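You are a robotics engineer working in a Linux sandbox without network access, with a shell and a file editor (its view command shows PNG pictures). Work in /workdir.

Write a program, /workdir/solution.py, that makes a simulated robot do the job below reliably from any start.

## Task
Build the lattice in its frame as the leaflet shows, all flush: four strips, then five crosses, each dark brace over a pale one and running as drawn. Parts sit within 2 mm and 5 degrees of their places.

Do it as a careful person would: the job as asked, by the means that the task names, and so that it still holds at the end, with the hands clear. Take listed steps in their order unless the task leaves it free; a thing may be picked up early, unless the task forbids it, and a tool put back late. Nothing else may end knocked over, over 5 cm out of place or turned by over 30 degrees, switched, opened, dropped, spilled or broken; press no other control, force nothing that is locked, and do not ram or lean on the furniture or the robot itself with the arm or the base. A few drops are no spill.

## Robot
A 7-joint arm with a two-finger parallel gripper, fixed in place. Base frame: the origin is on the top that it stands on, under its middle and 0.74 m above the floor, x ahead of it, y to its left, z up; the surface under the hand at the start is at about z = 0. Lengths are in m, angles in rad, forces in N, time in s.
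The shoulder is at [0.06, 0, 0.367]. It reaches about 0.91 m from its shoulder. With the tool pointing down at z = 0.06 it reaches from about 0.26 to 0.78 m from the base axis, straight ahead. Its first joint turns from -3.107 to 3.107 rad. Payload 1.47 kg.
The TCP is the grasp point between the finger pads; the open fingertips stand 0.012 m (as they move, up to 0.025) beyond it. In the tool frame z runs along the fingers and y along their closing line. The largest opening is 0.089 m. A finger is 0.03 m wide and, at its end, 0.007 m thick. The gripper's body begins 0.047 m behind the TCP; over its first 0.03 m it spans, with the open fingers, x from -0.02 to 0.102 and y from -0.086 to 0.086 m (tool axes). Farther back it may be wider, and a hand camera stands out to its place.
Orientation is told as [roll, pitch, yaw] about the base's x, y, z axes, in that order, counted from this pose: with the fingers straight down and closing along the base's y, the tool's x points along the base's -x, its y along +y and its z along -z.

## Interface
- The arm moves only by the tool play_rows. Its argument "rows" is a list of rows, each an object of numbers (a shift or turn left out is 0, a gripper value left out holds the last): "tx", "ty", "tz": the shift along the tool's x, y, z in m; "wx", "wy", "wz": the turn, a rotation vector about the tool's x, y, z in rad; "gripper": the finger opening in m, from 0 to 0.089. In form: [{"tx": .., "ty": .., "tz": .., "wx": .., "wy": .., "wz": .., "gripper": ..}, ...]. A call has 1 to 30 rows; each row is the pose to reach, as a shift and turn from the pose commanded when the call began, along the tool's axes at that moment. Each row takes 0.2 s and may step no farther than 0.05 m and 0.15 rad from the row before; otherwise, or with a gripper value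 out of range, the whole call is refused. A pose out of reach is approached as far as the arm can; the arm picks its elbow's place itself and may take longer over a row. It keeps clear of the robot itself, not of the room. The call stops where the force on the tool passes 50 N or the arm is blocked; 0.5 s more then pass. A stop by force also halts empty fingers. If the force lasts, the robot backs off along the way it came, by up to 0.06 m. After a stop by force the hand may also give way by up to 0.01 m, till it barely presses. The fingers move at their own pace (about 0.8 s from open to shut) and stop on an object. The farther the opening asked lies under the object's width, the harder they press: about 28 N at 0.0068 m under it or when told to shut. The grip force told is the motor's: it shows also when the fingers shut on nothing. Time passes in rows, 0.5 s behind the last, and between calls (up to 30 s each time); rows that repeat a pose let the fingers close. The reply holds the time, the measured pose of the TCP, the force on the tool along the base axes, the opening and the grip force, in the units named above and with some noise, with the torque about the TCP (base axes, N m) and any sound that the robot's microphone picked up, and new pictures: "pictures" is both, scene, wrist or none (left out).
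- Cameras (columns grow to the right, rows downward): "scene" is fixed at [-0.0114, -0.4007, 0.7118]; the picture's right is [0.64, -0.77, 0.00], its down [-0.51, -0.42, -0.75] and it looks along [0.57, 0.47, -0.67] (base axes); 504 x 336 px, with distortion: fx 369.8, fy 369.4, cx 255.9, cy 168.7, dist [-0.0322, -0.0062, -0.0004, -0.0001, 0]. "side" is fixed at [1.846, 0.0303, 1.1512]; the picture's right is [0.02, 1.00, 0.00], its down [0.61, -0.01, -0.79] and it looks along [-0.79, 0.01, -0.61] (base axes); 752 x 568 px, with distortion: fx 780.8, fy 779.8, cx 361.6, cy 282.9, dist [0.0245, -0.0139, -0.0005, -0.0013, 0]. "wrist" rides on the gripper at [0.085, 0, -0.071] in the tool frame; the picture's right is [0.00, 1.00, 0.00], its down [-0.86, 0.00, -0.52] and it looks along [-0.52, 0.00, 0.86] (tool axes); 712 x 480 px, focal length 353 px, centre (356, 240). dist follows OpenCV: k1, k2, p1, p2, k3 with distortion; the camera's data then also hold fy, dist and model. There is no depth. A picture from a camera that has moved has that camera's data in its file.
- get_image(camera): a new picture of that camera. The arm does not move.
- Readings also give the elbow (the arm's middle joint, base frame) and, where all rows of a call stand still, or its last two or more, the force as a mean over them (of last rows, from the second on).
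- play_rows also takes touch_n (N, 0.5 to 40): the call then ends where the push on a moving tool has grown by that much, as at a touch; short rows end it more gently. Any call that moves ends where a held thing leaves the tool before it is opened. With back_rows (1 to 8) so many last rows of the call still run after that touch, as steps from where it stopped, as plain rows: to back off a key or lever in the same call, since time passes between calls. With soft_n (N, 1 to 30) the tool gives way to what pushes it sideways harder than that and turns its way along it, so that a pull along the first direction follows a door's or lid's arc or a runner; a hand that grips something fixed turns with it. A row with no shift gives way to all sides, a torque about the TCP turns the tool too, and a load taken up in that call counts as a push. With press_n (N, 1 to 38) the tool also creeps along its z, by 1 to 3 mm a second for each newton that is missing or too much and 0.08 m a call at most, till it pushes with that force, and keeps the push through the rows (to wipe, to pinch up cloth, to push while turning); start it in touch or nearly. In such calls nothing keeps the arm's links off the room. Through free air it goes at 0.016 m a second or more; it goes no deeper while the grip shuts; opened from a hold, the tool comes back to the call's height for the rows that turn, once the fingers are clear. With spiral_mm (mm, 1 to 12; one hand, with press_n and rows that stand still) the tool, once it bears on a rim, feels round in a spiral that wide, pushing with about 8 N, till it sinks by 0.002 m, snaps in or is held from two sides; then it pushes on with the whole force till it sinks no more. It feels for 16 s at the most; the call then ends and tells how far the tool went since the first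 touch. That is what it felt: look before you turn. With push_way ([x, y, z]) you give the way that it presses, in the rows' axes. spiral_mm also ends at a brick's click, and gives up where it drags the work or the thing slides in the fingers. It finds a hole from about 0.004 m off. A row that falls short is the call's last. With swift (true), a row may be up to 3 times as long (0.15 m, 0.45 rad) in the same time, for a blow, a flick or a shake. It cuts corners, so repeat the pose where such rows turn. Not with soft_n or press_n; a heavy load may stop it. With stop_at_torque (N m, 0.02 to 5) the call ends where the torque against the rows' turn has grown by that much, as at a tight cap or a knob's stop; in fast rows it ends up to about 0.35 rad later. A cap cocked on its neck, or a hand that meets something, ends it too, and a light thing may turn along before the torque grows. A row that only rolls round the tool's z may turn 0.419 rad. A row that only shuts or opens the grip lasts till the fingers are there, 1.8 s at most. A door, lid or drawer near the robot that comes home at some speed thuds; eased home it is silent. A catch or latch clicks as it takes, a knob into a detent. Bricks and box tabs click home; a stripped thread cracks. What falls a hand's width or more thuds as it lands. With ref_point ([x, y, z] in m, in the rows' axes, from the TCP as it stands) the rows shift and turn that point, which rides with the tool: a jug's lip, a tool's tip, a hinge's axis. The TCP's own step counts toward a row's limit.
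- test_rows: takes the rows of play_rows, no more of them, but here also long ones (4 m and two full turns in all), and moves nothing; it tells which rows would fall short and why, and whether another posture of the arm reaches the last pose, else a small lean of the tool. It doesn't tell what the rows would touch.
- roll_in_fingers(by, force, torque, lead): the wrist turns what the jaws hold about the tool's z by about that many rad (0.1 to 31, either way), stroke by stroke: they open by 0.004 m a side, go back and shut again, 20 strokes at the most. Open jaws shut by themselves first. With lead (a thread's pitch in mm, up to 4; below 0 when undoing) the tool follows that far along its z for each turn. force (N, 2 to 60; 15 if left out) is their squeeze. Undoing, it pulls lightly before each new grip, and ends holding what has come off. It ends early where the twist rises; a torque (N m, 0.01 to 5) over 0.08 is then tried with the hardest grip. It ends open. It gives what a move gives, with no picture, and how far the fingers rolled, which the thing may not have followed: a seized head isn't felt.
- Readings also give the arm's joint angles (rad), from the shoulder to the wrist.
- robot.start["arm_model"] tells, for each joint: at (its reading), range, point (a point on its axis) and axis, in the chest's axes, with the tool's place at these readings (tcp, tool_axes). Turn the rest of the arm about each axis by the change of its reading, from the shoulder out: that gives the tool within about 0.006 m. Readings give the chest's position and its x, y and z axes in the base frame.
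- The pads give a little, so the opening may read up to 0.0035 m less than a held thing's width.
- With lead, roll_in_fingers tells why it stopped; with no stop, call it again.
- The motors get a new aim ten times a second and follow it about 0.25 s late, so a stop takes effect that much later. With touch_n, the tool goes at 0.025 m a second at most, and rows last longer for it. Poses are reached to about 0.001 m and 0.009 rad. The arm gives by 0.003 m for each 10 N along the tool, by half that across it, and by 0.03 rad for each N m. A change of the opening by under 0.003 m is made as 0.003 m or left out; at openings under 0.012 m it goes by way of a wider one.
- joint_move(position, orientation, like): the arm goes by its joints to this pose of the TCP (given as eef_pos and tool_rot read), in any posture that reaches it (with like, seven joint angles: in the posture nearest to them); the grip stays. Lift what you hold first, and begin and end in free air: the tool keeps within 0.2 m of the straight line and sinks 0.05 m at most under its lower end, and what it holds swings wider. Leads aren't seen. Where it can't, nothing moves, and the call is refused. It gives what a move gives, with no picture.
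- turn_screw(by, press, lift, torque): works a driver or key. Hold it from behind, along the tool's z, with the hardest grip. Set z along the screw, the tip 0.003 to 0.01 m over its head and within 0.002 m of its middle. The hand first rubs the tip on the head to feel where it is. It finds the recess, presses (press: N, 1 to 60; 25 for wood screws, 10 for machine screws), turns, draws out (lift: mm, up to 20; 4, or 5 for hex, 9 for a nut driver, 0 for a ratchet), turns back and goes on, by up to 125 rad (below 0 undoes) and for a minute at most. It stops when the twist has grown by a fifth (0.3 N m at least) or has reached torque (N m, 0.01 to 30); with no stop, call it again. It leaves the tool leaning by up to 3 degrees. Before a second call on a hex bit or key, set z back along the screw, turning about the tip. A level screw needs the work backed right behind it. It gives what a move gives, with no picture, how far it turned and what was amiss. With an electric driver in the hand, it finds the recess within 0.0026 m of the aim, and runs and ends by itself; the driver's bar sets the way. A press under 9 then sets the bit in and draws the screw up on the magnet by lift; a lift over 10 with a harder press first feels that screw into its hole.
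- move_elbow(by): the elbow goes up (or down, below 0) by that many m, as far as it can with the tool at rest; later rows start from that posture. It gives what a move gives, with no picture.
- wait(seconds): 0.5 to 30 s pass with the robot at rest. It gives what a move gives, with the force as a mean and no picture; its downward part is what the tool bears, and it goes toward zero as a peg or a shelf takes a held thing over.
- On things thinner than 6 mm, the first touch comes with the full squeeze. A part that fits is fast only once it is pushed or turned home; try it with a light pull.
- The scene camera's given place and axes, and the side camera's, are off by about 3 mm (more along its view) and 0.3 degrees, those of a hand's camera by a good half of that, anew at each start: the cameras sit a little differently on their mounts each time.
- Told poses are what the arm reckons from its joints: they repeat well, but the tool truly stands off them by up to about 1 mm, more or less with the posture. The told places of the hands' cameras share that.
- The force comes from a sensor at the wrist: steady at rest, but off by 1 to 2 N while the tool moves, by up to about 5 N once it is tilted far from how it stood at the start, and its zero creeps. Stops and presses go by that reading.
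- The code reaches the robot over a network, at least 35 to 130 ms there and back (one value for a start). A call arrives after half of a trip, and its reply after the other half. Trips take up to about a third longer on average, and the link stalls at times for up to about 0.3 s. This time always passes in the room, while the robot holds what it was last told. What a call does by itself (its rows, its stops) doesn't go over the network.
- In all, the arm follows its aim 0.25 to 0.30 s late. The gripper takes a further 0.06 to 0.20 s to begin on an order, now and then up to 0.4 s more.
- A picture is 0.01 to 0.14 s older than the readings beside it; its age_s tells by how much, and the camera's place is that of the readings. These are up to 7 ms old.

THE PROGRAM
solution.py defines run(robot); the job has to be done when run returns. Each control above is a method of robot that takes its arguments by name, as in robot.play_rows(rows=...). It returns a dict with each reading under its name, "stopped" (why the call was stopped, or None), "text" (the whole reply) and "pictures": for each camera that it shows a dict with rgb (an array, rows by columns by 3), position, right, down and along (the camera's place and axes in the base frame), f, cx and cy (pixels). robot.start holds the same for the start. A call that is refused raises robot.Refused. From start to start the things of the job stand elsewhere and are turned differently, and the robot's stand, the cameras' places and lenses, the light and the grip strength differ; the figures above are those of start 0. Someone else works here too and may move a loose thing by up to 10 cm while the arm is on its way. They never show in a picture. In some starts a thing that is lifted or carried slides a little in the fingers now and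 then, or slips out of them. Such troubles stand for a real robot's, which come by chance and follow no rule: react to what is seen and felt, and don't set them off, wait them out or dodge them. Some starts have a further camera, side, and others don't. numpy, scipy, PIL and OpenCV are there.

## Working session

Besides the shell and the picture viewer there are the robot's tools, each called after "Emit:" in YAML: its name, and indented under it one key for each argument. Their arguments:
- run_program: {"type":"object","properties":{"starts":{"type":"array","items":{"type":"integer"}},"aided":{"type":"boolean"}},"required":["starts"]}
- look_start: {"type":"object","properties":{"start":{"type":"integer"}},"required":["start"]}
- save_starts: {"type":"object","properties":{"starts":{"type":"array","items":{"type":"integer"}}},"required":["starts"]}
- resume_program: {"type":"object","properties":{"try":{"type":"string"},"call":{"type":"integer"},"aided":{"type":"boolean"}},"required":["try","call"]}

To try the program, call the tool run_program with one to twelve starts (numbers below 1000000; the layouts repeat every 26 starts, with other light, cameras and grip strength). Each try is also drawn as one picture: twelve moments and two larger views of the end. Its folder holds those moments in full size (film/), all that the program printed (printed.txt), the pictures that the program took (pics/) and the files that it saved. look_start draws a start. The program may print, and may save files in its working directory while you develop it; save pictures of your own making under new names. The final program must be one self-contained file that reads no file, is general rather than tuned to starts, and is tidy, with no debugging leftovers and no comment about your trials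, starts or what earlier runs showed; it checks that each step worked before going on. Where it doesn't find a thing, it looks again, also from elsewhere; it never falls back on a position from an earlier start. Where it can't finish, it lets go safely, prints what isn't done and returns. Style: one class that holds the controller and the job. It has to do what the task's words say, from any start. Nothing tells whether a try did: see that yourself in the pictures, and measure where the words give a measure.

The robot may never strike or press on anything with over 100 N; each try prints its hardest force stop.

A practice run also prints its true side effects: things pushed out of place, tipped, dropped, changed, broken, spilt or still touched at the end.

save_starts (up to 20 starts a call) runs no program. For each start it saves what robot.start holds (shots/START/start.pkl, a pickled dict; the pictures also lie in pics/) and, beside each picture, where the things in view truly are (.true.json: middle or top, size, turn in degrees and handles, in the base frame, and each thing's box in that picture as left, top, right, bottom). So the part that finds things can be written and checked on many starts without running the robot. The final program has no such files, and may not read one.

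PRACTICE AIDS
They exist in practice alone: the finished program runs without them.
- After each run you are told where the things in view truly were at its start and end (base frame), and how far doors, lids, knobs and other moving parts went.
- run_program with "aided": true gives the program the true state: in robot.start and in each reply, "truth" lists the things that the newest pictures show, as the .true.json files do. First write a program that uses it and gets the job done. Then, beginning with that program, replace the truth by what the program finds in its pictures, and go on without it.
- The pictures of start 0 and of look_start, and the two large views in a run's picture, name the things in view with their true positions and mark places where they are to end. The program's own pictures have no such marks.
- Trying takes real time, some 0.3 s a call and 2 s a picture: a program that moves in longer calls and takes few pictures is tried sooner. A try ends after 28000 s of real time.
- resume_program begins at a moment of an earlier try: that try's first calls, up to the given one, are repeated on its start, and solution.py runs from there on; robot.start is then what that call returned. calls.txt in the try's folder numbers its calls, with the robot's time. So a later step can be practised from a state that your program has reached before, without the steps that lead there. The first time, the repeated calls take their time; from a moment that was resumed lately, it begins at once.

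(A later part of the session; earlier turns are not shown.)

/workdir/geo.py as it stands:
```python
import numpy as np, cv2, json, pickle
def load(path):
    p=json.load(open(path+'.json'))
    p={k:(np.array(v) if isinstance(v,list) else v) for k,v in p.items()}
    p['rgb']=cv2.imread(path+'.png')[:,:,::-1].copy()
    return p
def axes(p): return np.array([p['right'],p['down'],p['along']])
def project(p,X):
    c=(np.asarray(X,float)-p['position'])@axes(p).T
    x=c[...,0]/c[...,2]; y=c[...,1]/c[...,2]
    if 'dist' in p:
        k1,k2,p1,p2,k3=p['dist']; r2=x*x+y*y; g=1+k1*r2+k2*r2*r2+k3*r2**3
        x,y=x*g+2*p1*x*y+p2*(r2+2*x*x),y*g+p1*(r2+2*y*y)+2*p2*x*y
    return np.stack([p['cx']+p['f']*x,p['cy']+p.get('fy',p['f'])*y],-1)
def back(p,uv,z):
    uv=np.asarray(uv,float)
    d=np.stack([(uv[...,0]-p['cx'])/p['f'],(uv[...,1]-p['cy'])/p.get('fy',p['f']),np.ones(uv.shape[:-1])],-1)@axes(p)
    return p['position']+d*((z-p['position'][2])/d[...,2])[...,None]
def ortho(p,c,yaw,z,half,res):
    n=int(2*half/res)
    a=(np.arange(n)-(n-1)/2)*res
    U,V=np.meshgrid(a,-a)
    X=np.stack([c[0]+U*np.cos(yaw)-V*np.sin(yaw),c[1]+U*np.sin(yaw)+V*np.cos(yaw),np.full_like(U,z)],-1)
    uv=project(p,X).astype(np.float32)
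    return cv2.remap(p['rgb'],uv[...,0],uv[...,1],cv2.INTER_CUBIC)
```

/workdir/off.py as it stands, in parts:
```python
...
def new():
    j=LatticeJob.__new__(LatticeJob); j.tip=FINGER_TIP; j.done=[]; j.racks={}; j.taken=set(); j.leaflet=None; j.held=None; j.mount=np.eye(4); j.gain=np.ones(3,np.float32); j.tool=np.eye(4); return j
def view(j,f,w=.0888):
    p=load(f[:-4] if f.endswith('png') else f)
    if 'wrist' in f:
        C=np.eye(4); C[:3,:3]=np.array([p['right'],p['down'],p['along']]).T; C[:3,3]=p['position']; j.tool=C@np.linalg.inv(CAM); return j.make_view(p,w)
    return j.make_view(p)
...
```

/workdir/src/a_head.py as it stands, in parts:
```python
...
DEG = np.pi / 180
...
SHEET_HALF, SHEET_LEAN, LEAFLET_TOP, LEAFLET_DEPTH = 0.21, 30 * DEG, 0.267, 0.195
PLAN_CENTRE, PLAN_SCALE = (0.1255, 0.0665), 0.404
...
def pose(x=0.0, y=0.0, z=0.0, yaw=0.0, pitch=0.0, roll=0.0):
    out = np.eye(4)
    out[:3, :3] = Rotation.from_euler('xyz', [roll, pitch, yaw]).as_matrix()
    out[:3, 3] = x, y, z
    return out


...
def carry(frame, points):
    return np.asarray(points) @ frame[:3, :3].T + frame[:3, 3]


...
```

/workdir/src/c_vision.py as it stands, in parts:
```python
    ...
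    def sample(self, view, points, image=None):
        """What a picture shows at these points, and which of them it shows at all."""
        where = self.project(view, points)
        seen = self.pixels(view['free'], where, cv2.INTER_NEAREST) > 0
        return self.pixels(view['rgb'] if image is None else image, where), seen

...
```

Emit:
run_program:
  starts: [31,45]

```text
start 31: the program ran to its end; ended at 803 s after 431 calls; force stops 0; side effects: none; picture: runs/032_start31/film.png
truly, at the start (base frame, m): long lattice strip middle [0.396, -0.113, 0.018], turned 135.0 degrees; long lattice strip middle [0.372, -0.137, 0.018], turned 135.0 degrees; short lattice strip middle [0.348, -0.161, 0.018], turned 135.0 degrees; short lattice strip middle [0.324, -0.185, 0.018], turned 135.0 degrees; pale brace middle [0.73, 0.184, 0.018], turned 156.0 degrees; pale brace middle [0.744, 0.215, 0.018], turned 156.0 degrees; pale brace middle [0.758, 0.246, 0.018], turned 156.0 degrees; pale brace middle [0.771, 0.277, 0.018], turned 156.0 degrees; pale brace middle [0.785, 0.308, 0.018], turned 156.0 degrees; dark brace middle [0.63, 0.228, 0.018], turned 156.0 degrees; dark brace middle [0.643, 0.259, 0.018], turned 156.0 degrees; dark brace middle [0.657, 0.291, 0.018], turned 156.0 degrees; dark brace middle [0.671, 0.322, 0.018], turned 156.0 degrees; dark brace middle [0.684, 0.353, 0.018], turned 156.0 degrees; leaflet middle [0.289, 0.26, 0.133], turned 56.0 degrees; strip rack middle [0.36, -0.149, 0.007], turned 45.0 degrees
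truly, at the end (base frame, m): long lattice strip middle [0.47, 0.125, 0.022], turned -135.0 degrees; long lattice strip middle [0.514, 0.081, 0.022], turned -135.0 degrees; short lattice strip middle [0.514, 0.124, 0.022], turned 135.0 degrees; short lattice strip middle [0.47, 0.081, 0.022], turned 135.0 degrees; pale brace middle [0.491, 0.015, 0.022], turned -90.0 degrees; pale brace middle [0.404, 0.103, 0.022], turned 180.0 degrees; pale brace middle [0.492, 0.102, 0.022], turned -180.0 degrees; pale brace middle [0.579, 0.102, 0.022], turned 180.0 degrees; pale brace middle [0.492, 0.19, 0.022], turned -90.0 degrees; dark brace middle [0.492, 0.015, 0.022], turned -180.0 degrees; dark brace middle [0.404, 0.103, 0.022], turned -90.0 degrees; dark brace middle [0.491, 0.102, 0.022], turned -90.0 degrees; dark brace middle [0.579, 0.102, 0.022], turned -90.0 degrees; dark brace middle [0.492, 0.19, 0.022], turned 180.0 degrees; leaflet middle [0.289, 0.26, 0.133], turned 56.0 degrees; strip rack middle [0.36, -0.148, 0.007], turned 45.0 degrees
Trouble with a long strip: it slipped out of the fingers.
The lattice is built.

start 45: the program ran to its end; ended at 764 s after 405 calls; force stops 0; side effects: none; picture: runs/032_start45/film.png
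truly, at the start (base frame, m): long lattice strip middle [0.429, -0.123, 0.018], turned 111.0 degrees; long lattice strip middle [0.398, -0.136, 0.018], turned 111.0 degrees; short lattice strip middle [0.366, -0.148, 0.018], turned 111.0 degrees; short lattice strip middle [0.335, -0.161, 0.018], turned 111.0 degrees; pale brace middle [0.714, 0.139, 0.018], turned 142.0 degrees; pale brace middle [0.735, 0.166, 0.018], turned 142.0 degrees; pale brace middle [0.756, 0.193, 0.018], turned 142.0 degrees; pale brace middle [0.777, 0.22, 0.018], turned 142.0 degrees; pale brace middle [0.799, 0.246, 0.018], turned 142.0 degrees; dark brace middle [0.628, 0.207, 0.018], turned 142.0 degrees; dark brace middle [0.649, 0.234, 0.018], turned 142.0 degrees; dark brace middle [0.67, 0.261, 0.018], turned 142.0 degrees; dark brace middle [0.691, 0.288, 0.018], turned 142.0 degrees; dark brace middle [0.712, 0.314, 0.018], turned 142.0 degrees; strip rack middle [0.382, -0.142, 0.007], turned 21.0 degrees
truly, at the end (base frame, m): long lattice strip middle [0.47, 0.125, 0.022], turned -135.0 degrees; long lattice strip middle [0.514, 0.08, 0.022], turned -135.0 degrees; short lattice strip middle [0.513, 0.124, 0.022], turned 135.0 degrees; short lattice strip middle [0.47, 0.081, 0.022], turned 135.0 degrees; pale brace middle [0.492, 0.015, 0.022], turned -90.0 degrees; pale brace middle [0.404, 0.103, 0.022], turned -180.0 degrees; pale brace middle [0.492, 0.102, 0.022], turned -180.0 degrees; pale brace middle [0.579, 0.102, 0.022], turned 180.0 degrees; pale brace middle [0.492, 0.19, 0.022], turned 90.0 degrees; dark brace middle [0.492, 0.015, 0.022], turned 180.0 degrees; dark brace middle [0.404, 0.103, 0.022], turned -90.0 degrees; dark brace middle [0.492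, 0.102, 0.022], turned -90.0 degrees; dark brace middle [0.579, 0.102, 0.022], turned -90.0 degrees; dark brace middle [0.491, 0.19, 0.022], turned -180.0 degrees; strip rack middle [0.384, -0.141, 0.007], turned 21.0 degrees; brace rack middle [0.714, 0.228, 0.007], turned 52.0 degrees
The lattice is built.
```

```bash
cd /workdir; cat > cmp.py <<'E'
"""rectified leaflet next to the rectified lattice, both as the reader sees them"""
from off import *
d=sys.argv[1]; lx,ly,lyaw,fx,fy=map(float,sys.argv[2:7])
j=new(); fs=sorted(glob.glob(d+'/pics/*_wrist.png'))
yaw=(lyaw-90)*DEG
for y in (yaw,yaw+np.pi,yaw+np.pi/2,yaw-np.pi/2):
    if np.array([-np.sin(y),np.cos(y)])@np.array([lx-fx,ly-fy])>.7*np.hypot(lx-fx,ly-fy): yaw=y
L=pose(lx,ly,0,yaw)@pose(y=-.0965)@pose(roll=np.pi/2-SHEET_LEAN)
def rect(v,P,xs,ys):
    g=np.stack(np.meshgrid(xs,ys),-1); g=np.concatenate([g,0*g[...,:1]],-1)
    im,seen=j.sample(v,carry(P,g)); return np.clip(im[:,:,::-1],0,255).astype(np.uint8),seen.mean()
vs=[view(j,f) for f in fs[1:12]]
xs,ys=np.linspace(-.215,.215,800),np.linspace(.3,0,560)
a=max((rect(v,L,xs,ys) for v in vs[:4]),key=lambda r:r[1])[0]
b=rect(vs[9],L,PLAN_CENTRE[0]+np.linspace(-.055,.055,400),PLAN_CENTRE[1]-np.linspace(-.055,.055,400))[0]
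fy0=np.round((yaw-np.pi/4)/(np.pi/2))*np.pi/2+np.pi/4
c=rect(view(j,fs[-1]),pose(fx,fy,.032,fy0),np.linspace(-.136,.136,400),-np.linspace(-.136,.136,400))[0]
pad=lambda i:cv2.copyMakeBorder(i,0,560-len(i),4,0,cv2.BORDER_CONSTANT)
cv2.imwrite('v/a.png',np.hstack([a,pad(b),pad(c)]))
E
python3 cmp.py runs/032_start31 0.289 0.26 56 0.492 0.102
```

```text
(no output)
```

View /workdir/v/a.png

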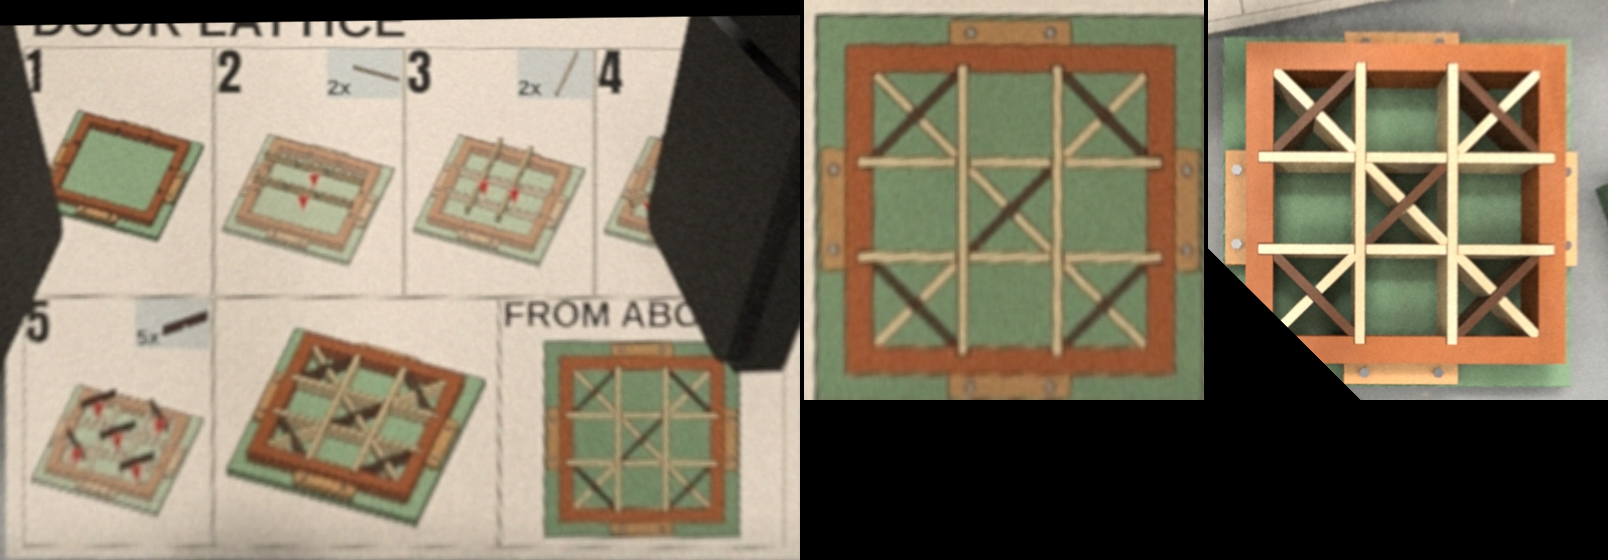

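Emit:
run_program:
  starts: [2600,5201,7803,10404,13006,15607,18208,20811,23420,26022,28625,31221]

```text
start 2600: the program ran to its end; ended at 753 s after 403 calls; force stops 0; side effects: none; picture: runs/033_start2600/film.png
truly, at the start (base frame, m): long lattice strip middle [0.407, -0.097, 0.018], turned 104.0 degrees; long lattice strip middle [0.374, -0.105, 0.018], turned 104.0 degrees; short lattice strip middle [0.341, -0.113, 0.018], turned 104.0 degrees; short lattice strip middle [0.308, -0.122, 0.018], turned 104.0 degrees; pale brace middle [0.653, 0.234, 0.018], turned 124.0 degrees; pale brace middle [0.681, 0.253, 0.018], turned 124.0 degrees; pale brace middle [0.709, 0.272, 0.018], turned 124.0 degrees; pale brace middle [0.737, 0.291, 0.018], turned 124.0 degrees; pale brace middle [0.766, 0.311, 0.018], turned 124.0 degrees; dark brace middle [0.591, 0.325, 0.018], turned 124.0 degrees; dark brace middle [0.619, 0.344, 0.018], turned 124.0 degrees; dark brace middle [0.647, 0.363, 0.018], turned 124.0 degrees; dark brace middle [0.676, 0.382, 0.018], turned 124.0 degrees; dark brace middle [0.704, 0.402, 0.018], turned 124.0 degrees; strip rack middle [0.358, -0.109, 0.007], turned 14.0 degrees
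truly, at the end (base frame, m): long lattice strip middle [0.47, 0.124, 0.022], turned -135.0 degrees; long lattice strip middle [0.513, 0.081, 0.022], turned -135.0 degrees; short lattice strip middle [0.513, 0.125, 0.022], turned 135.0 degrees; short lattice strip middle [0.47, 0.081, 0.022], turned 135.0 degrees; pale brace middle [0.491, 0.015, 0.022], turned -90.0 degrees; pale brace middle [0.404, 0.103, 0.022], turned -180.0 degrees; pale brace middle [0.492, 0.103, 0.022], turned 0.0 degrees; pale brace middle [0.579, 0.103, 0.022], turned 180.0 degrees; pale brace middle [0.492, 0.19, 0.022], turned 90.0 degrees; dark brace middle [0.491, 0.015, 0.022], turned -180.0 degrees; dark brace middle [0.404, 0.103, 0.022], turned -90.0 degrees; dark brace middle [0.492, 0.102, 0.022], turned 90.0 degrees; dark brace middle [0.579, 0.103, 0.022], turned 90.0 degrees; dark brace middle [0.492, 0.19, 0.022], turned -180.0 degrees; strip rack middle [0.359, -0.109, 0.007], turned 14.0 degrees; leaflet middle [0.303, 0.364, 0.133], turned 30.0 degrees
The lattice is built.

start 5201: the program ran to its end; ended at 776 s after 413 calls; force stops 0; side effects: none; picture: runs/033_start5201/film.png
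truly, at the start (base frame, m): long lattice strip middle [0.358, -0.117, 0.018], turned 98.0 degrees; long lattice strip middle [0.325, -0.122, 0.018], turned 98.0 degrees; short lattice strip middle [0.291, -0.127, 0.018], turned 98.0 degrees; short lattice strip middle [0.257, -0.132, 0.018], turned 98.0 degrees; pale brace middle [0.715, 0.18, 0.018], turned 151.0 degrees; pale brace middle [0.731, 0.209, 0.018], turned 151.0 degrees; pale brace middle [0.748, 0.239, 0.018], turned 151.0 degrees; pale brace middle [0.765, 0.268, 0.018], turned 151.0 degrees; pale brace middle [0.782, 0.298, 0.018], turned 151.0 degrees; dark brace middle [0.619, 0.234, 0.018], turned 151.0 degrees; dark brace middle [0.636, 0.263, 0.018], turned 151.0 degrees; dark brace middle [0.652, 0.293, 0.018], turned 151.0 degrees; dark brace middle [0.669, 0.323, 0.018], turned 151.0 degrees; dark brace middle [0.686, 0.352, 0.018], turned 151.0 degrees; leaflet middle [0.367, 0.358, 0.133], turned 37.0 degrees
truly, at the end (base frame, m): long lattice strip middle [0.47, 0.124, 0.022], turned -135.0 degrees; long lattice strip middle [0.514, 0.08, 0.022], turned -135.0 degrees; short lattice strip middle [0.513, 0.124, 0.022], turned 135.0 degrees; short lattice strip middle [0.47, 0.08, 0.022], turned 135.0 degrees; pale brace middle [0.492, 0.015, 0.022], turned -90.0 degrees; pale brace middle [0.404, 0.102, 0.022], turned -180.0 degrees; pale brace middle [0.492, 0.102, 0.022], turned 180.0 degrees; pale brace middle [0.58, 0.103, 0.022], turned -180.0 degrees; pale brace middle [0.492, 0.19, 0.022], turned 90.0 degrees; dark brace middle [0.492, 0.015, 0.022], turned 180.0 degrees; dark brace middle [0.404, 0.102, 0.022], turned -91.0 degrees; dark brace middle [0.492, 0.102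, 0.022], turned -90.0 degrees; dark brace middle [0.579, 0.103, 0.022], turned -90.0 degrees; dark brace middle [0.492, 0.19, 0.022], turned 179.0 degrees; leaflet middle [0.367, 0.358, 0.133], turned 37.0 degrees; strip rack middle [0.309, -0.124, 0.007], turned 8.0 degrees
The lattice is built.

start 7803: the program ran to its end; ended at 755 s after 405 calls; force stops 0; side effects: none; picture: runs/033_start7803/film.png
truly, at the start (base frame, m): long lattice strip middle [0.362, -0.119, 0.018], turned 169.0 degrees; long lattice strip middle [0.356, -0.152, 0.018], turned 169.0 degrees; short lattice strip middle [0.349, -0.185, 0.018], turned 169.0 degrees; short lattice strip middle [0.342, -0.219, 0.018], turned 169.0 degrees; pale brace middle [0.628, 0.23, 0.018], turned 103.0 degrees; pale brace middle [0.661, 0.237, 0.018], turned 103.0 degrees; pale brace middle [0.694, 0.245, 0.018], turned 103.0 degrees; pale brace middle [0.727, 0.252, 0.018], turned 103.0 degrees; pale brace middle [0.76, 0.26, 0.018], turned 103.0 degrees; dark brace middle [0.604, 0.337, 0.018], turned 103.0 degrees; dark brace middle [0.637, 0.345, 0.018], turned 103.0 degrees; dark brace middle [0.67, 0.352, 0.018], turned 103.0 degrees; dark brace middle [0.703, 0.36, 0.018], turned 103.0 degrees; dark brace middle [0.737, 0.367, 0.018], turned 103.0 degrees; leaflet middle [0.286, 0.29, 0.133], turned 51.0 degrees; brace rack middle [0.682, 0.299, 0.007], turned 13.0 degrees
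truly, at the end (base frame, m): long lattice strip middle [0.47, 0.125, 0.022], turned -135.0 degrees; long lattice strip middle [0.514, 0.081, 0.022], turned -135.0 degrees; short lattice strip middle [0.514, 0.124, 0.022], turned 135.0 degrees; short lattice strip middle [0.469, 0.081, 0.022], turned 135.0 degrees; pale brace middle [0.492, 0.015, 0.022], turned 90.0 degrees; pale brace middle [0.404, 0.102, 0.022], turned 0.0 degrees; pale brace middle [0.492, 0.102, 0.022], turned 0.0 degrees; pale brace middle [0.579, 0.102, 0.022], turned 180.0 degrees; pale brace middle [0.491, 0.19, 0.022], turned 90.0 degrees; dark brace middle [0.492, 0.015, 0.022], turned 0.0 degrees; dark brace middle [0.404, 0.102, 0.022], turned 89.0 degrees; dark brace middle [0.492, 0.103, 0.022], turned 90.0 degrees; dark brace middle [0.579, 0.102, 0.022], turned 90.0 degrees; dark brace middle [0.491, 0.19, 0.022], turned -180.0 degrees; leaflet middle [0.286, 0.29, 0.133], turned 51.0 degrees; strip rack middle [0.352, -0.168, 0.007], turned 78.0 degrees
The lattice is built.

start 10404: the program ran to its end; ended at 969 s after 500 calls; force stops 0; side effects: none; picture: runs/033_start10404/film.png
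truly, at the start (base frame, m): long lattice strip middle [0.682, -0.11, 0.018], turned -139.0 degrees; long lattice strip middle [0.704, -0.136, 0.018], turned -139.0 degrees; short lattice strip middle [0.726, -0.162, 0.018], turned -139.0 degrees; short lattice strip middle [0.748, -0.188, 0.018], turned -139.0 degrees; pale brace middle [0.452, 0.286, 0.018], turned -141.0 degrees; pale brace middle [0.431, 0.312, 0.018], turned -141.0 degrees; pale brace middle [0.409, 0.338, 0.018], turned -141.0 degrees; pale brace middle [0.388, 0.365, 0.018], turned -141.0 degrees; pale brace middle [0.366, 0.391, 0.018], turned -141.0 degrees; dark brace middle [0.367, 0.216, 0.018], turned -141.0 degrees; dark brace middle [0.345, 0.242, 0.018], turned -141.0 degrees; dark brace middle [0.324, 0.269, 0.018], turned -141.0 degrees; dark brace middle [0.302, 0.295, 0.018], turned -141.0 degrees; dark brace middle [0.281, 0.321, 0.018], turned -141.0 degrees; leaflet middle [0.347, -0.23, 0.133], turned 117.0 degrees
truly, at the end (base frame, m): long lattice strip middle [0.477, 0.01, 0.022], turned 135.0 degrees; long lattice strip middle [0.521, 0.054, 0.022], turned 135.0 degrees; short lattice strip middle [0.477, 0.054, 0.022], turned 45.0 degrees; short lattice strip middle [0.521, 0.01, 0.022], turned 45.0 degrees; pale brace middle [0.587, 0.032, 0.022], turned 180.0 degrees; pale brace middle [0.499, -0.056, 0.022], turned 90.0 degrees; pale brace middle [0.499, 0.032, 0.022], turned -90.0 degrees; pale brace middle [0.499, 0.12, 0.022], turned -90.0 degrees; pale brace middle [0.411, 0.032, 0.022], turned 180.0 degrees; dark brace middle [0.586, 0.032, 0.022], turned -90.0 degrees; dark brace middle [0.499, -0.056, 0.022], turned 180.0 degrees; dark brace middle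 [0.499, 0.032, 0.022], turned 179.0 degrees; dark brace middle [0.499, 0.12, 0.022], turned 180.0 degrees; dark brace middle [0.411, 0.032, 0.022], turned -90.0 degrees; leaflet middle [0.347, -0.23, 0.133], turned 117.0 degrees; strip rack middle [0.715, -0.148, 0.007], turned 130.0 degrees
Trouble with a long strip: it slipped out of the fingers.
The lattice is built.

start 13006: the program ran to its end; ended at 805 s after 426 calls; force stops 0; side effects: none; picture: runs/033_start13006/film.png
truly, at the start (base frame, m): long lattice strip middle [0.349, -0.081, 0.018], turned 116.0 degrees; long lattice strip middle [0.318, -0.096, 0.018], turned 116.0 degrees; short lattice strip middle [0.288, -0.111, 0.018], turned 116.0 degrees; short lattice strip middle [0.257, -0.126, 0.018], turned 116.0 degrees; pale brace middle [0.658, 0.169, 0.018], turned 127.0 degrees; pale brace middle [0.685, 0.19, 0.018], turned 127.0 degrees; pale brace middle [0.712, 0.21, 0.018], turned 127.0 degrees; pale brace middle [0.739, 0.231, 0.018], turned 127.0 degrees; pale brace middle [0.767, 0.251, 0.018], turned 127.0 degrees; dark brace middle [0.592, 0.257, 0.018], turned 127.0 degrees; dark brace middle [0.619, 0.278, 0.018], turned 127.0 degrees; dark brace middle [0.646, 0.298, 0.018], turned 127.0 degrees; dark brace middle [0.673, 0.319, 0.018], turned 127.0 degrees; dark brace middle [0.7, 0.339, 0.018], turned 127.0 degrees; leaflet middle [0.304, 0.348, 0.133], turned 41.0 degrees; brace rack middle [0.679, 0.254, 0.007], turned 37.0 degrees
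truly, at the end (base frame, m): long lattice strip middle [0.47, 0.124, 0.022], turned -135.0 degrees; long lattice strip middle [0.514, 0.081, 0.022], turned -135.0 degrees; short lattice strip middle [0.514, 0.124, 0.022], turned 135.0 degrees; short lattice strip middle [0.47, 0.08, 0.022], turned 135.0 degrees; pale brace middle [0.492, 0.015, 0.022], turned -90.0 degrees; pale brace middle [0.403, 0.103, 0.022], turned 180.0 degrees; pale brace middle [0.492, 0.103, 0.022], turned 180.0 degrees; pale brace middle [0.579, 0.102, 0.022], turned 180.0 degrees; pale brace middle [0.492, 0.19, 0.022], turned 91.0 degrees; dark brace middle [0.491, 0.015, 0.022], turned 180.0 degrees; dark brace middle [0.404, 0.103, 0.022], turned -90.0 degrees; dark brace middle [0.492, 0.102, 0.022], turned -90.0 degrees; dark brace middle [0.579, 0.102, 0.022], turned 90.0 degrees; dark brace middle [0.492, 0.19, 0.022], turned -180.0 degrees; brace rack middle [0.678, 0.253, 0.007], turned 37.0 degrees; strip rack middle [0.303, -0.104, 0.007], turned 26.0 degrees
The lattice is built.

start 15607: the program ran to its end; ended at 780 s after 411 calls; force stops 0; side effects: none; picture: runs/033_start15607/film.png
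truly, at the start (base frame, m): long lattice strip middle [0.357, -0.038, 0.018], turned 167.0 degrees; long lattice strip middle [0.349, -0.071, 0.018], turned 167.0 degrees; short lattice strip middle [0.341, -0.104, 0.018], turned 167.0 degrees; short lattice strip middle [0.333, -0.137, 0.018], turned 167.0 degrees; pale brace middle [0.712, 0.182, 0.018], turned 150.0 degrees; pale brace middle [0.729, 0.211, 0.018], turned 150.0 degrees; pale brace middle [0.746, 0.241, 0.018], turned 150.0 degrees; pale brace middle [0.763, 0.27, 0.018], turned 150.0 degrees; pale brace middle [0.781, 0.299, 0.018], turned 150.0 degrees; dark brace middle [0.617, 0.237, 0.018], turned 150.0 degrees; dark brace middle [0.634, 0.267, 0.018], turned 150.0 degrees; dark brace middle [0.651, 0.296, 0.018], turned 150.0 degrees; dark brace middle [0.669, 0.325, 0.018], turned 150.0 degrees; dark brace middle [0.686, 0.355, 0.018], turned 150.0 degrees; leaflet middle [0.316, 0.224, 0.133], turned 46.0 degrees; brace rack middle [0.699, 0.268, 0.007], turned 60.0 degrees
truly, at the end (base frame, m): long lattice strip middle [0.505, 0.089, 0.022], turned -135.0 degrees; long lattice strip middle [0.549, 0.045, 0.022], turned -135.0 degrees; short lattice strip middle [0.549, 0.089, 0.022], turned 135.0 degrees; short lattice strip middle [0.505, 0.045, 0.022], turned 135.0 degrees; pale brace middle [0.527, -0.021, 0.022], turned 90.0 degrees; pale brace middle [0.439, 0.067, 0.022], turned -180.0 degrees; pale brace middle [0.527, 0.067, 0.022], turned 180.0 degrees; pale brace middle [0.614, 0.067, 0.022], turned -180.0 degrees; pale brace middle [0.526, 0.155, 0.022], turned 90.0 degrees; dark brace middle [0.527, -0.02, 0.022], turned 180.0 degrees; dark brace middle [0.439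, 0.068, 0.022], turned -90.0 degrees; dark brace middle [0.527, 0.067, 0.022], turned -90.0 degrees; dark brace middle [0.615, 0.067, 0.022], turned -90.0 degrees; dark brace middle [0.526, 0.155, 0.022], turned -180.0 degrees; leaflet middle [0.316, 0.224, 0.133], turned 46.0 degrees; strip rack middle [0.345, -0.088, 0.007], turned 77.0 degrees
The lattice is built.

start 18208: the program ran to its end; ended at 802 s after 427 calls; force stops 0; side effects: none; picture: runs/033_start18208/film.png
truly, at the start (base frame, m): long lattice strip middle [0.331, -0.078, 0.018], turned 117.0 degrees; long lattice strip middle [0.301, -0.093, 0.018], turned 117.0 degrees; short lattice strip middle [0.271, -0.109, 0.018], turned 117.0 degrees; short lattice strip middle [0.24, -0.124, 0.018], turned 117.0 degrees; pale brace middle [0.599, 0.211, 0.018], turned 132.0 degrees; pale brace middle [0.624, 0.234, 0.018], turned 132.0 degrees; pale brace middle [0.649, 0.257, 0.018], turned 132.0 degrees; pale brace middle [0.674, 0.28, 0.018], turned 132.0 degrees; pale brace middle [0.699, 0.303, 0.018], turned 132.0 degrees; dark brace middle [0.525, 0.292, 0.018], turned 132.0 degrees; dark brace middle [0.55, 0.315, 0.018], turned 132.0 degrees; dark brace middle [0.575, 0.338, 0.018], turned 132.0 degrees; dark brace middle [0.6, 0.361, 0.018], turned 132.0 degrees; dark brace middle [0.625, 0.384, 0.018], turned 132.0 degrees; leaflet middle [0.276, 0.31, 0.133], turned 47.0 degrees
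truly, at the end (base frame, m): long lattice strip middle [0.47, 0.124, 0.022], turned -135.0 degrees; long lattice strip middle [0.514, 0.081, 0.022], turned -135.0 degrees; short lattice strip middle [0.514, 0.125, 0.022], turned 135.0 degrees; short lattice strip middle [0.47, 0.081, 0.022], turned 135.0 degrees; pale brace middle [0.492, 0.015, 0.022], turned -90.0 degrees; pale brace middle [0.404, 0.102, 0.022], turned -180.0 degrees; pale brace middle [0.491, 0.102, 0.022], turned -180.0 degrees; pale brace middle [0.579, 0.102, 0.022], turned -180.0 degrees; pale brace middle [0.491, 0.19, 0.022], turned -90.0 degrees; dark brace middle [0.492, 0.015, 0.022], turned -180.0 degrees; dark brace middle [0.404, 0.102, 0.022], turned -90.0 degrees; dark brace middle [0.491, 0.102, 0.022], turned -90.0 degrees; dark brace middle [0.579, 0.102, 0.022], turned -90.0 degrees; dark brace middle [0.491, 0.19, 0.022], turned 180.0 degrees; brace rack middle [0.612, 0.297, 0.007], turned 43.0 degrees; leaflet middle [0.276, 0.31, 0.133], turned 47.0 degrees
Trouble with a long strip: it slipped out of the fingers.
The lattice is built.

start 20811: the program ran to its end; ended at 740 s after 400 calls; force stops 0; side effects: none; picture: runs/033_start20811/film.png
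truly, at the start (base frame, m): long lattice strip middle [0.664, -0.14, 0.018], turned -141.0 degrees; long lattice strip middle [0.685, -0.167, 0.018], turned -141.0 degrees; short lattice strip middle [0.706, -0.193, 0.018], turned -141.0 degrees; short lattice strip middle [0.728, -0.22, 0.018], turned -141.0 degrees; pale brace middle [0.401, 0.149, 0.018], turned -143.0 degrees; pale brace middle [0.38, 0.176, 0.018], turned -143.0 degrees; pale brace middle [0.36, 0.204, 0.018], turned -143.0 degrees; pale brace middle [0.339, 0.231, 0.018], turned -143.0 degrees; pale brace middle [0.319, 0.258, 0.018], turned -143.0 degrees; dark brace middle [0.313, 0.083, 0.018], turned -143.0 degrees; dark brace middle [0.293, 0.11, 0.018], turned -143.0 degrees; dark brace middle [0.272, 0.137, 0.018], turned -143.0 degrees; dark brace middle [0.252, 0.164, 0.018], turned -143.0 degrees; dark brace middle [0.231, 0.191, 0.018], turned -143.0 degrees; brace rack middle [0.316, 0.17, 0.007], turned 127.0 degrees
truly, at the end (base frame, m): long lattice strip middle [0.477, 0.01, 0.022], turned 135.0 degrees; long lattice strip middle [0.521, 0.054, 0.022], turned 135.0 degrees; short lattice strip middle [0.477, 0.054, 0.022], turned -135.0 degrees; short lattice strip middle [0.521, 0.01, 0.022], turned 45.0 degrees; pale brace middle [0.586, 0.032, 0.022], turned 180.0 degrees; pale brace middle [0.498, -0.056, 0.022], turned 90.0 degrees; pale brace middle [0.498, 0.032, 0.022], turned -90.0 degrees; pale brace middle [0.499, 0.12, 0.022], turned -90.0 degrees; pale brace middle [0.411, 0.032, 0.022], turned 180.0 degrees; dark brace middle [0.586, 0.032, 0.022], turned -90.0 degrees; dark brace middle [0.499, -0.056, 0.022], turned -180.0 degrees; dark brace middle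 [0.498, 0.032, 0.022], turned -180.0 degrees; dark brace middle [0.498, 0.119, 0.022], turned 180.0 degrees; dark brace middle [0.411, 0.032, 0.022], turned -90.0 degrees; brace rack middle [0.316, 0.17, 0.007], turned 127.0 degrees; leaflet middle [0.366, -0.26, 0.133], turned 121.0 degrees
The lattice is built.

start 23420: the program ran to its end; ended at 763 s after 404 calls; force stops 0; side effects: none; picture: runs/033_start23420/film.png
truly, at the start (base frame, m): long lattice strip middle [0.652, -0.039, 0.018], turned -141.0 degrees; long lattice strip middle [0.673, -0.065, 0.018], turned -141.0 degrees; short lattice strip middle [0.695, -0.091, 0.018], turned -141.0 degrees; short lattice strip middle [0.717, -0.117, 0.018], turned -141.0 degrees; pale brace middle [0.362, 0.213, 0.018], turned -135.0 degrees; pale brace middle [0.338, 0.236, 0.018], turned -135.0 degrees; pale brace middle [0.314, 0.26, 0.018], turned -135.0 degrees; pale brace middle [0.29, 0.284, 0.018], turned -135.0 degrees; pale brace middle [0.266, 0.308, 0.018], turned -135.0 degrees; dark brace middle [0.284, 0.135, 0.018], turned -135.0 degrees; dark brace middle [0.26, 0.159, 0.018], turned -135.0 degrees; dark brace middle [0.236, 0.183, 0.018], turned -135.0 degrees; dark brace middle [0.212, 0.206, 0.018], turned -135.0 degrees; dark brace middle [0.188, 0.23, 0.018], turned -135.0 degrees; leaflet middle [0.345, -0.263, 0.133], turned 140.0 degrees; strip rack middle [0.684, -0.078, 0.007], turned 129.0 degrees
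truly, at the end (base frame, m): long lattice strip middle [0.477, 0.01, 0.022], turned 135.0 degrees; long lattice strip middle [0.521, 0.054, 0.022], turned 135.0 degrees; short lattice strip middle [0.477, 0.054, 0.022], turned -135.0 degrees; short lattice strip middle [0.52, 0.01, 0.022], turned -135.0 degrees; pale brace middle [0.586, 0.032, 0.022], turned -180.0 degrees; pale brace middle [0.498, -0.056, 0.022], turned 90.0 degrees; pale brace middle [0.499, 0.032, 0.022], turned -90.0 degrees; pale brace middle [0.499, 0.119, 0.022], turned -90.0 degrees; pale brace middle [0.411, 0.032, 0.022], turned 180.0 degrees; dark brace middle [0.586, 0.032, 0.022], turned -90.0 degrees; dark brace middle [0.498, -0.056, 0.022], turned 180.0 degrees; dark brace middle [0.499, 0.032, 0.022], turned 180.0 degrees; dark brace middle [0.499, 0.12, 0.022], turned -180.0 degrees; dark brace middle [0.411, 0.032, 0.022], turned -90.0 degrees; brace rack middle [0.275, 0.222, 0.007], turned 135.0 degrees; leaflet middle [0.345, -0.263, 0.133], turned 140.0 degrees
The lattice is built.

start 26022: the program ran to its end; ended at 873 s after 470 calls; force stops 0; side effects: none; picture: runs/033_start26022/film.png
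truly, at the start (base frame, m): long lattice strip middle [0.312, -0.515, 0.018], turned -165.0 degrees; long lattice strip middle [0.321, -0.547, 0.018], turned -165.0 degrees; short lattice strip middle [0.33, -0.58, 0.018], turned -165.0 degrees; short lattice strip middle [0.339, -0.613, 0.018], turned -165.0 degrees; pale brace middle [0.425, -0.1, 0.018], turned -153.0 degrees; pale brace middle [0.409, -0.07, 0.018], turned -153.0 degrees; pale brace middle [0.393, -0.04, 0.018], turned -153.0 degrees; pale brace middle [0.378, -0.01, 0.018], turned -153.0 degrees; pale brace middle [0.362, 0.021, 0.018], turned -153.0 degrees; dark brace middle [0.327, -0.151, 0.018], turned -153.0 degrees; dark brace middle [0.311, -0.12, 0.018], turned -153.0 degrees; dark brace middle [0.296, -0.09, 0.018], turned -153.0 degrees; dark brace middle [0.28, -0.06, 0.018], turned -153.0 degrees; dark brace middle [0.265, -0.03, 0.018], turned -153.0 degrees; brace rack middle [0.345, -0.065, 0.007], turned 117.0 degrees; leaflet middle [0.091, -0.408, 0.133], turned 90.0 degrees
truly, at the end (base frame, m): long lattice strip middle [0.344, -0.33, 0.022], turned 90.0 degrees; long lattice strip middle [0.406, -0.33, 0.022], turned 90.0 degrees; short lattice strip middle [0.375, -0.299, 0.022], turned -180.0 degrees; short lattice strip middle [0.375, -0.361, 0.022], turned -180.0 degrees; pale brace middle [0.437, -0.392, 0.022], turned 135.0 degrees; pale brace middle [0.313, -0.392, 0.022], turned 45.0 degrees; pale brace middle [0.375, -0.33, 0.022], turned 45.0 degrees; pale brace middle [0.437, -0.268, 0.022], turned -135.0 degrees; pale brace middle [0.313, -0.268, 0.022], turned 135.0 degrees; dark brace middle [0.437, -0.392, 0.022], turned 45.0 degrees; dark brace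 middle [0.313, -0.392, 0.022], turned 135.0 degrees; dark brace middle [0.375, -0.33, 0.022], turned 135.0 degrees; dark brace middle [0.437, -0.268, 0.022], turned 135.0 degrees; dark brace middle [0.313, -0.268, 0.022], turned 45.0 degrees; brace rack middle [0.345, -0.065, 0.007], turned 117.0 degrees; leaflet middle [0.091, -0.408, 0.133], turned 90.0 degrees
Trouble with a dark brace: it slipped out of the fingers.
The lattice is built.

start 28625: the program ran to its end; ended at 891 s after 461 calls; force stops 0; side effects: none; picture: runs/033_start28625/film.png
truly, at the start (base frame, m): long lattice strip middle [0.492, -0.328, 0.018], turned -125.0 degrees; long lattice strip middle [0.52, -0.347, 0.018], turned -125.0 degrees; short lattice strip middle [0.548, -0.367, 0.018], turned -125.0 degrees; short lattice strip middle [0.576, -0.386, 0.018], turned -125.0 degrees; pale brace middle [0.344, 0.135, 0.018], turned -128.0 degrees; pale brace middle [0.318, 0.156, 0.018], turned -128.0 degrees; pale brace middle [0.291, 0.177, 0.018], turned -128.0 degrees; pale brace middle [0.264, 0.198, 0.018], turned -128.0 degrees; pale brace middle [0.237, 0.219, 0.018], turned -128.0 degrees; dark brace middle [0.277, 0.049, 0.018], turned -128.0 degrees; dark brace middle [0.25, 0.07, 0.018], turned -128.0 degrees; dark brace middle [0.223, 0.091, 0.018], turned -128.0 degrees; dark brace middle [0.196, 0.112, 0.018], turned -128.0 degrees; dark brace middle [0.17, 0.133, 0.018], turned -128.0 degrees; leaflet middle [0.194, -0.381, 0.133], turned 142.0 degrees; strip rack middle [0.534, -0.357, 0.007], turned 145.0 degrees
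truly, at the end (base frame, m): long lattice strip middle [0.335, -0.131, 0.022], turned -45.0 degrees; long lattice strip middle [0.379, -0.088, 0.022], turned -45.0 degrees; short lattice strip middle [0.335, -0.088, 0.022], turned 45.0 degrees; short lattice strip middle [0.379, -0.132, 0.022], turned 45.0 degrees; pale brace middle [0.445, -0.11, 0.022], turned -180.0 degrees; pale brace middle [0.357, -0.198, 0.022], turned 90.0 degrees; pale brace middle [0.357, -0.11, 0.022], turned 90.0 degrees; pale brace middle [0.357, -0.022, 0.022], turned 90.0 degrees; pale brace middle [0.27, -0.109, 0.022], turned 180.0 degrees; dark brace middle [0.445, -0.11, 0.022], turned 90.0 degrees; dark brace middle [0.357, -0.197, 0.022], turned 180.0 degrees; dark brace middle [0.357, -0.11, 0.022], turned 180.0 degrees; dark brace middle [0.357, -0.022, 0.022], turned 180.0 degrees; dark brace middle [0.269, -0.109, 0.022], turned -90.0 degrees; brace rack middle [0.258, 0.133, 0.007], turned 142.0 degrees; leaflet middle [0.194, -0.381, 0.133], turned 142.0 degrees
Trouble with a dark brace: it cannot be taken from its place in the rack.
The lattice is built.

start 31221: the program ran to its end; ended at 764 s after 407 calls; force stops 0; side effects: none; picture: runs/033_start31221/film.png
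truly, at the start (base frame, m): long lattice strip middle [0.672, -0.11, 0.018], turned -115.0 degrees; long lattice strip middle [0.703, -0.125, 0.018], turned -115.0 degrees; short lattice strip middle [0.734, -0.139, 0.018], turned -115.0 degrees; short lattice strip middle [0.765, -0.153, 0.018], turned -115.0 degrees; pale brace middle [0.375, 0.235, 0.018], turned -130.0 degrees; pale brace middle [0.35, 0.257, 0.018], turned -130.0 degrees; pale brace middle [0.324, 0.279, 0.018], turned -130.0 degrees; pale brace middle [0.298, 0.301, 0.018], turned -130.0 degrees; pale brace middle [0.272, 0.323, 0.018], turned -130.0 degrees; dark brace middle [0.304, 0.152, 0.018], turned -130.0 degrees; dark brace middle [0.278, 0.174, 0.018], turned -130.0 degrees; dark brace middle [0.252, 0.196, 0.018], turned -130.0 degrees; dark brace middle [0.226, 0.218, 0.018], turned -130.0 degrees; dark brace middle [0.201, 0.24, 0.018], turned -130.0 degrees; leaflet middle [0.396, -0.239, 0.133], turned 139.0 degrees; strip rack middle [0.719, -0.132, 0.007], turned 155.0 degrees
truly, at the end (base frame, m): long lattice strip middle [0.477, 0.01, 0.022], turned 135.0 degrees; long lattice strip middle [0.521, 0.054, 0.022], turned 135.0 degrees; short lattice strip middle [0.477, 0.054, 0.022], turned 45.0 degrees; short lattice strip middle [0.52, 0.01, 0.022], turned -135.0 degrees; pale brace middle [0.586, 0.032, 0.022], turned -180.0 degrees; pale brace middle [0.499, -0.056, 0.022], turned 90.0 degrees; pale brace middle [0.499, 0.032, 0.022], turned -90.0 degrees; pale brace middle [0.499, 0.12, 0.022], turned -90.0 degrees; pale brace middle [0.411, 0.032, 0.022], turned 180.0 degrees; dark brace middle [0.586, 0.032, 0.022], turned -90.0 degrees; dark brace middle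 [0.499, -0.056, 0.022], turned 180.0 degrees; dark brace middle [0.499, 0.032, 0.022], turned -180.0 degrees; dark brace middle [0.499, 0.12, 0.022], turned 180.0 degrees; dark brace middle [0.411, 0.032, 0.022], turned -90.0 degrees; leaflet middle [0.396, -0.239, 0.133], turned 139.0 degrees; strip rack middle [0.719, -0.132, 0.007], turned 155.0 degrees
The lattice is built.
```

```bash
cd /workdir && md5sum solution.py && wc -l solution.py && python3 -m py_compile solution.py && echo ok; ls runs | tail -16; grep -n "open(\|np.load\|imread\|imwrite\|truth" solution.py | head; for d in runs/033_*; do echo "== $d"; tail -4 $d/printed.txt; done
```

```text
2f802bee004ae79283c8c4b3b6dd5b35  solution.py
1422 solution.py
ok
030_start2
031_start2
032_start31
032_start45
033_start10404
033_start13006
033_start15607
033_start18208
033_start20811
033_start23420
033_start2600
033_start26022
033_start28625
033_start31221
033_start5201
033_start7803
== runs/033_start10404
Trouble with a long strip: it slipped out of the fingers.
The lattice is built.
== runs/033_start13006
The lattice is built.
== runs/033_start15607
The lattice is built.
== runs/033_start18208
Trouble with a long strip: it slipped out of the fingers.
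The lattice is built.
== runs/033_start20811
The lattice is built.
== runs/033_start23420
The lattice is built.
== runs/033_start2600
The lattice is built.
== runs/033_start26022
Trouble with a dark brace: it slipped out of the fingers.
The lattice is built.
== runs/033_start28625
Trouble with a dark brace: it cannot be taken from its place in the rack.
The lattice is built.
== runs/033_start31221
The lattice is built.
== runs/033_start5201
The lattice is built.
== runs/033_start7803
The lattice is built.
```

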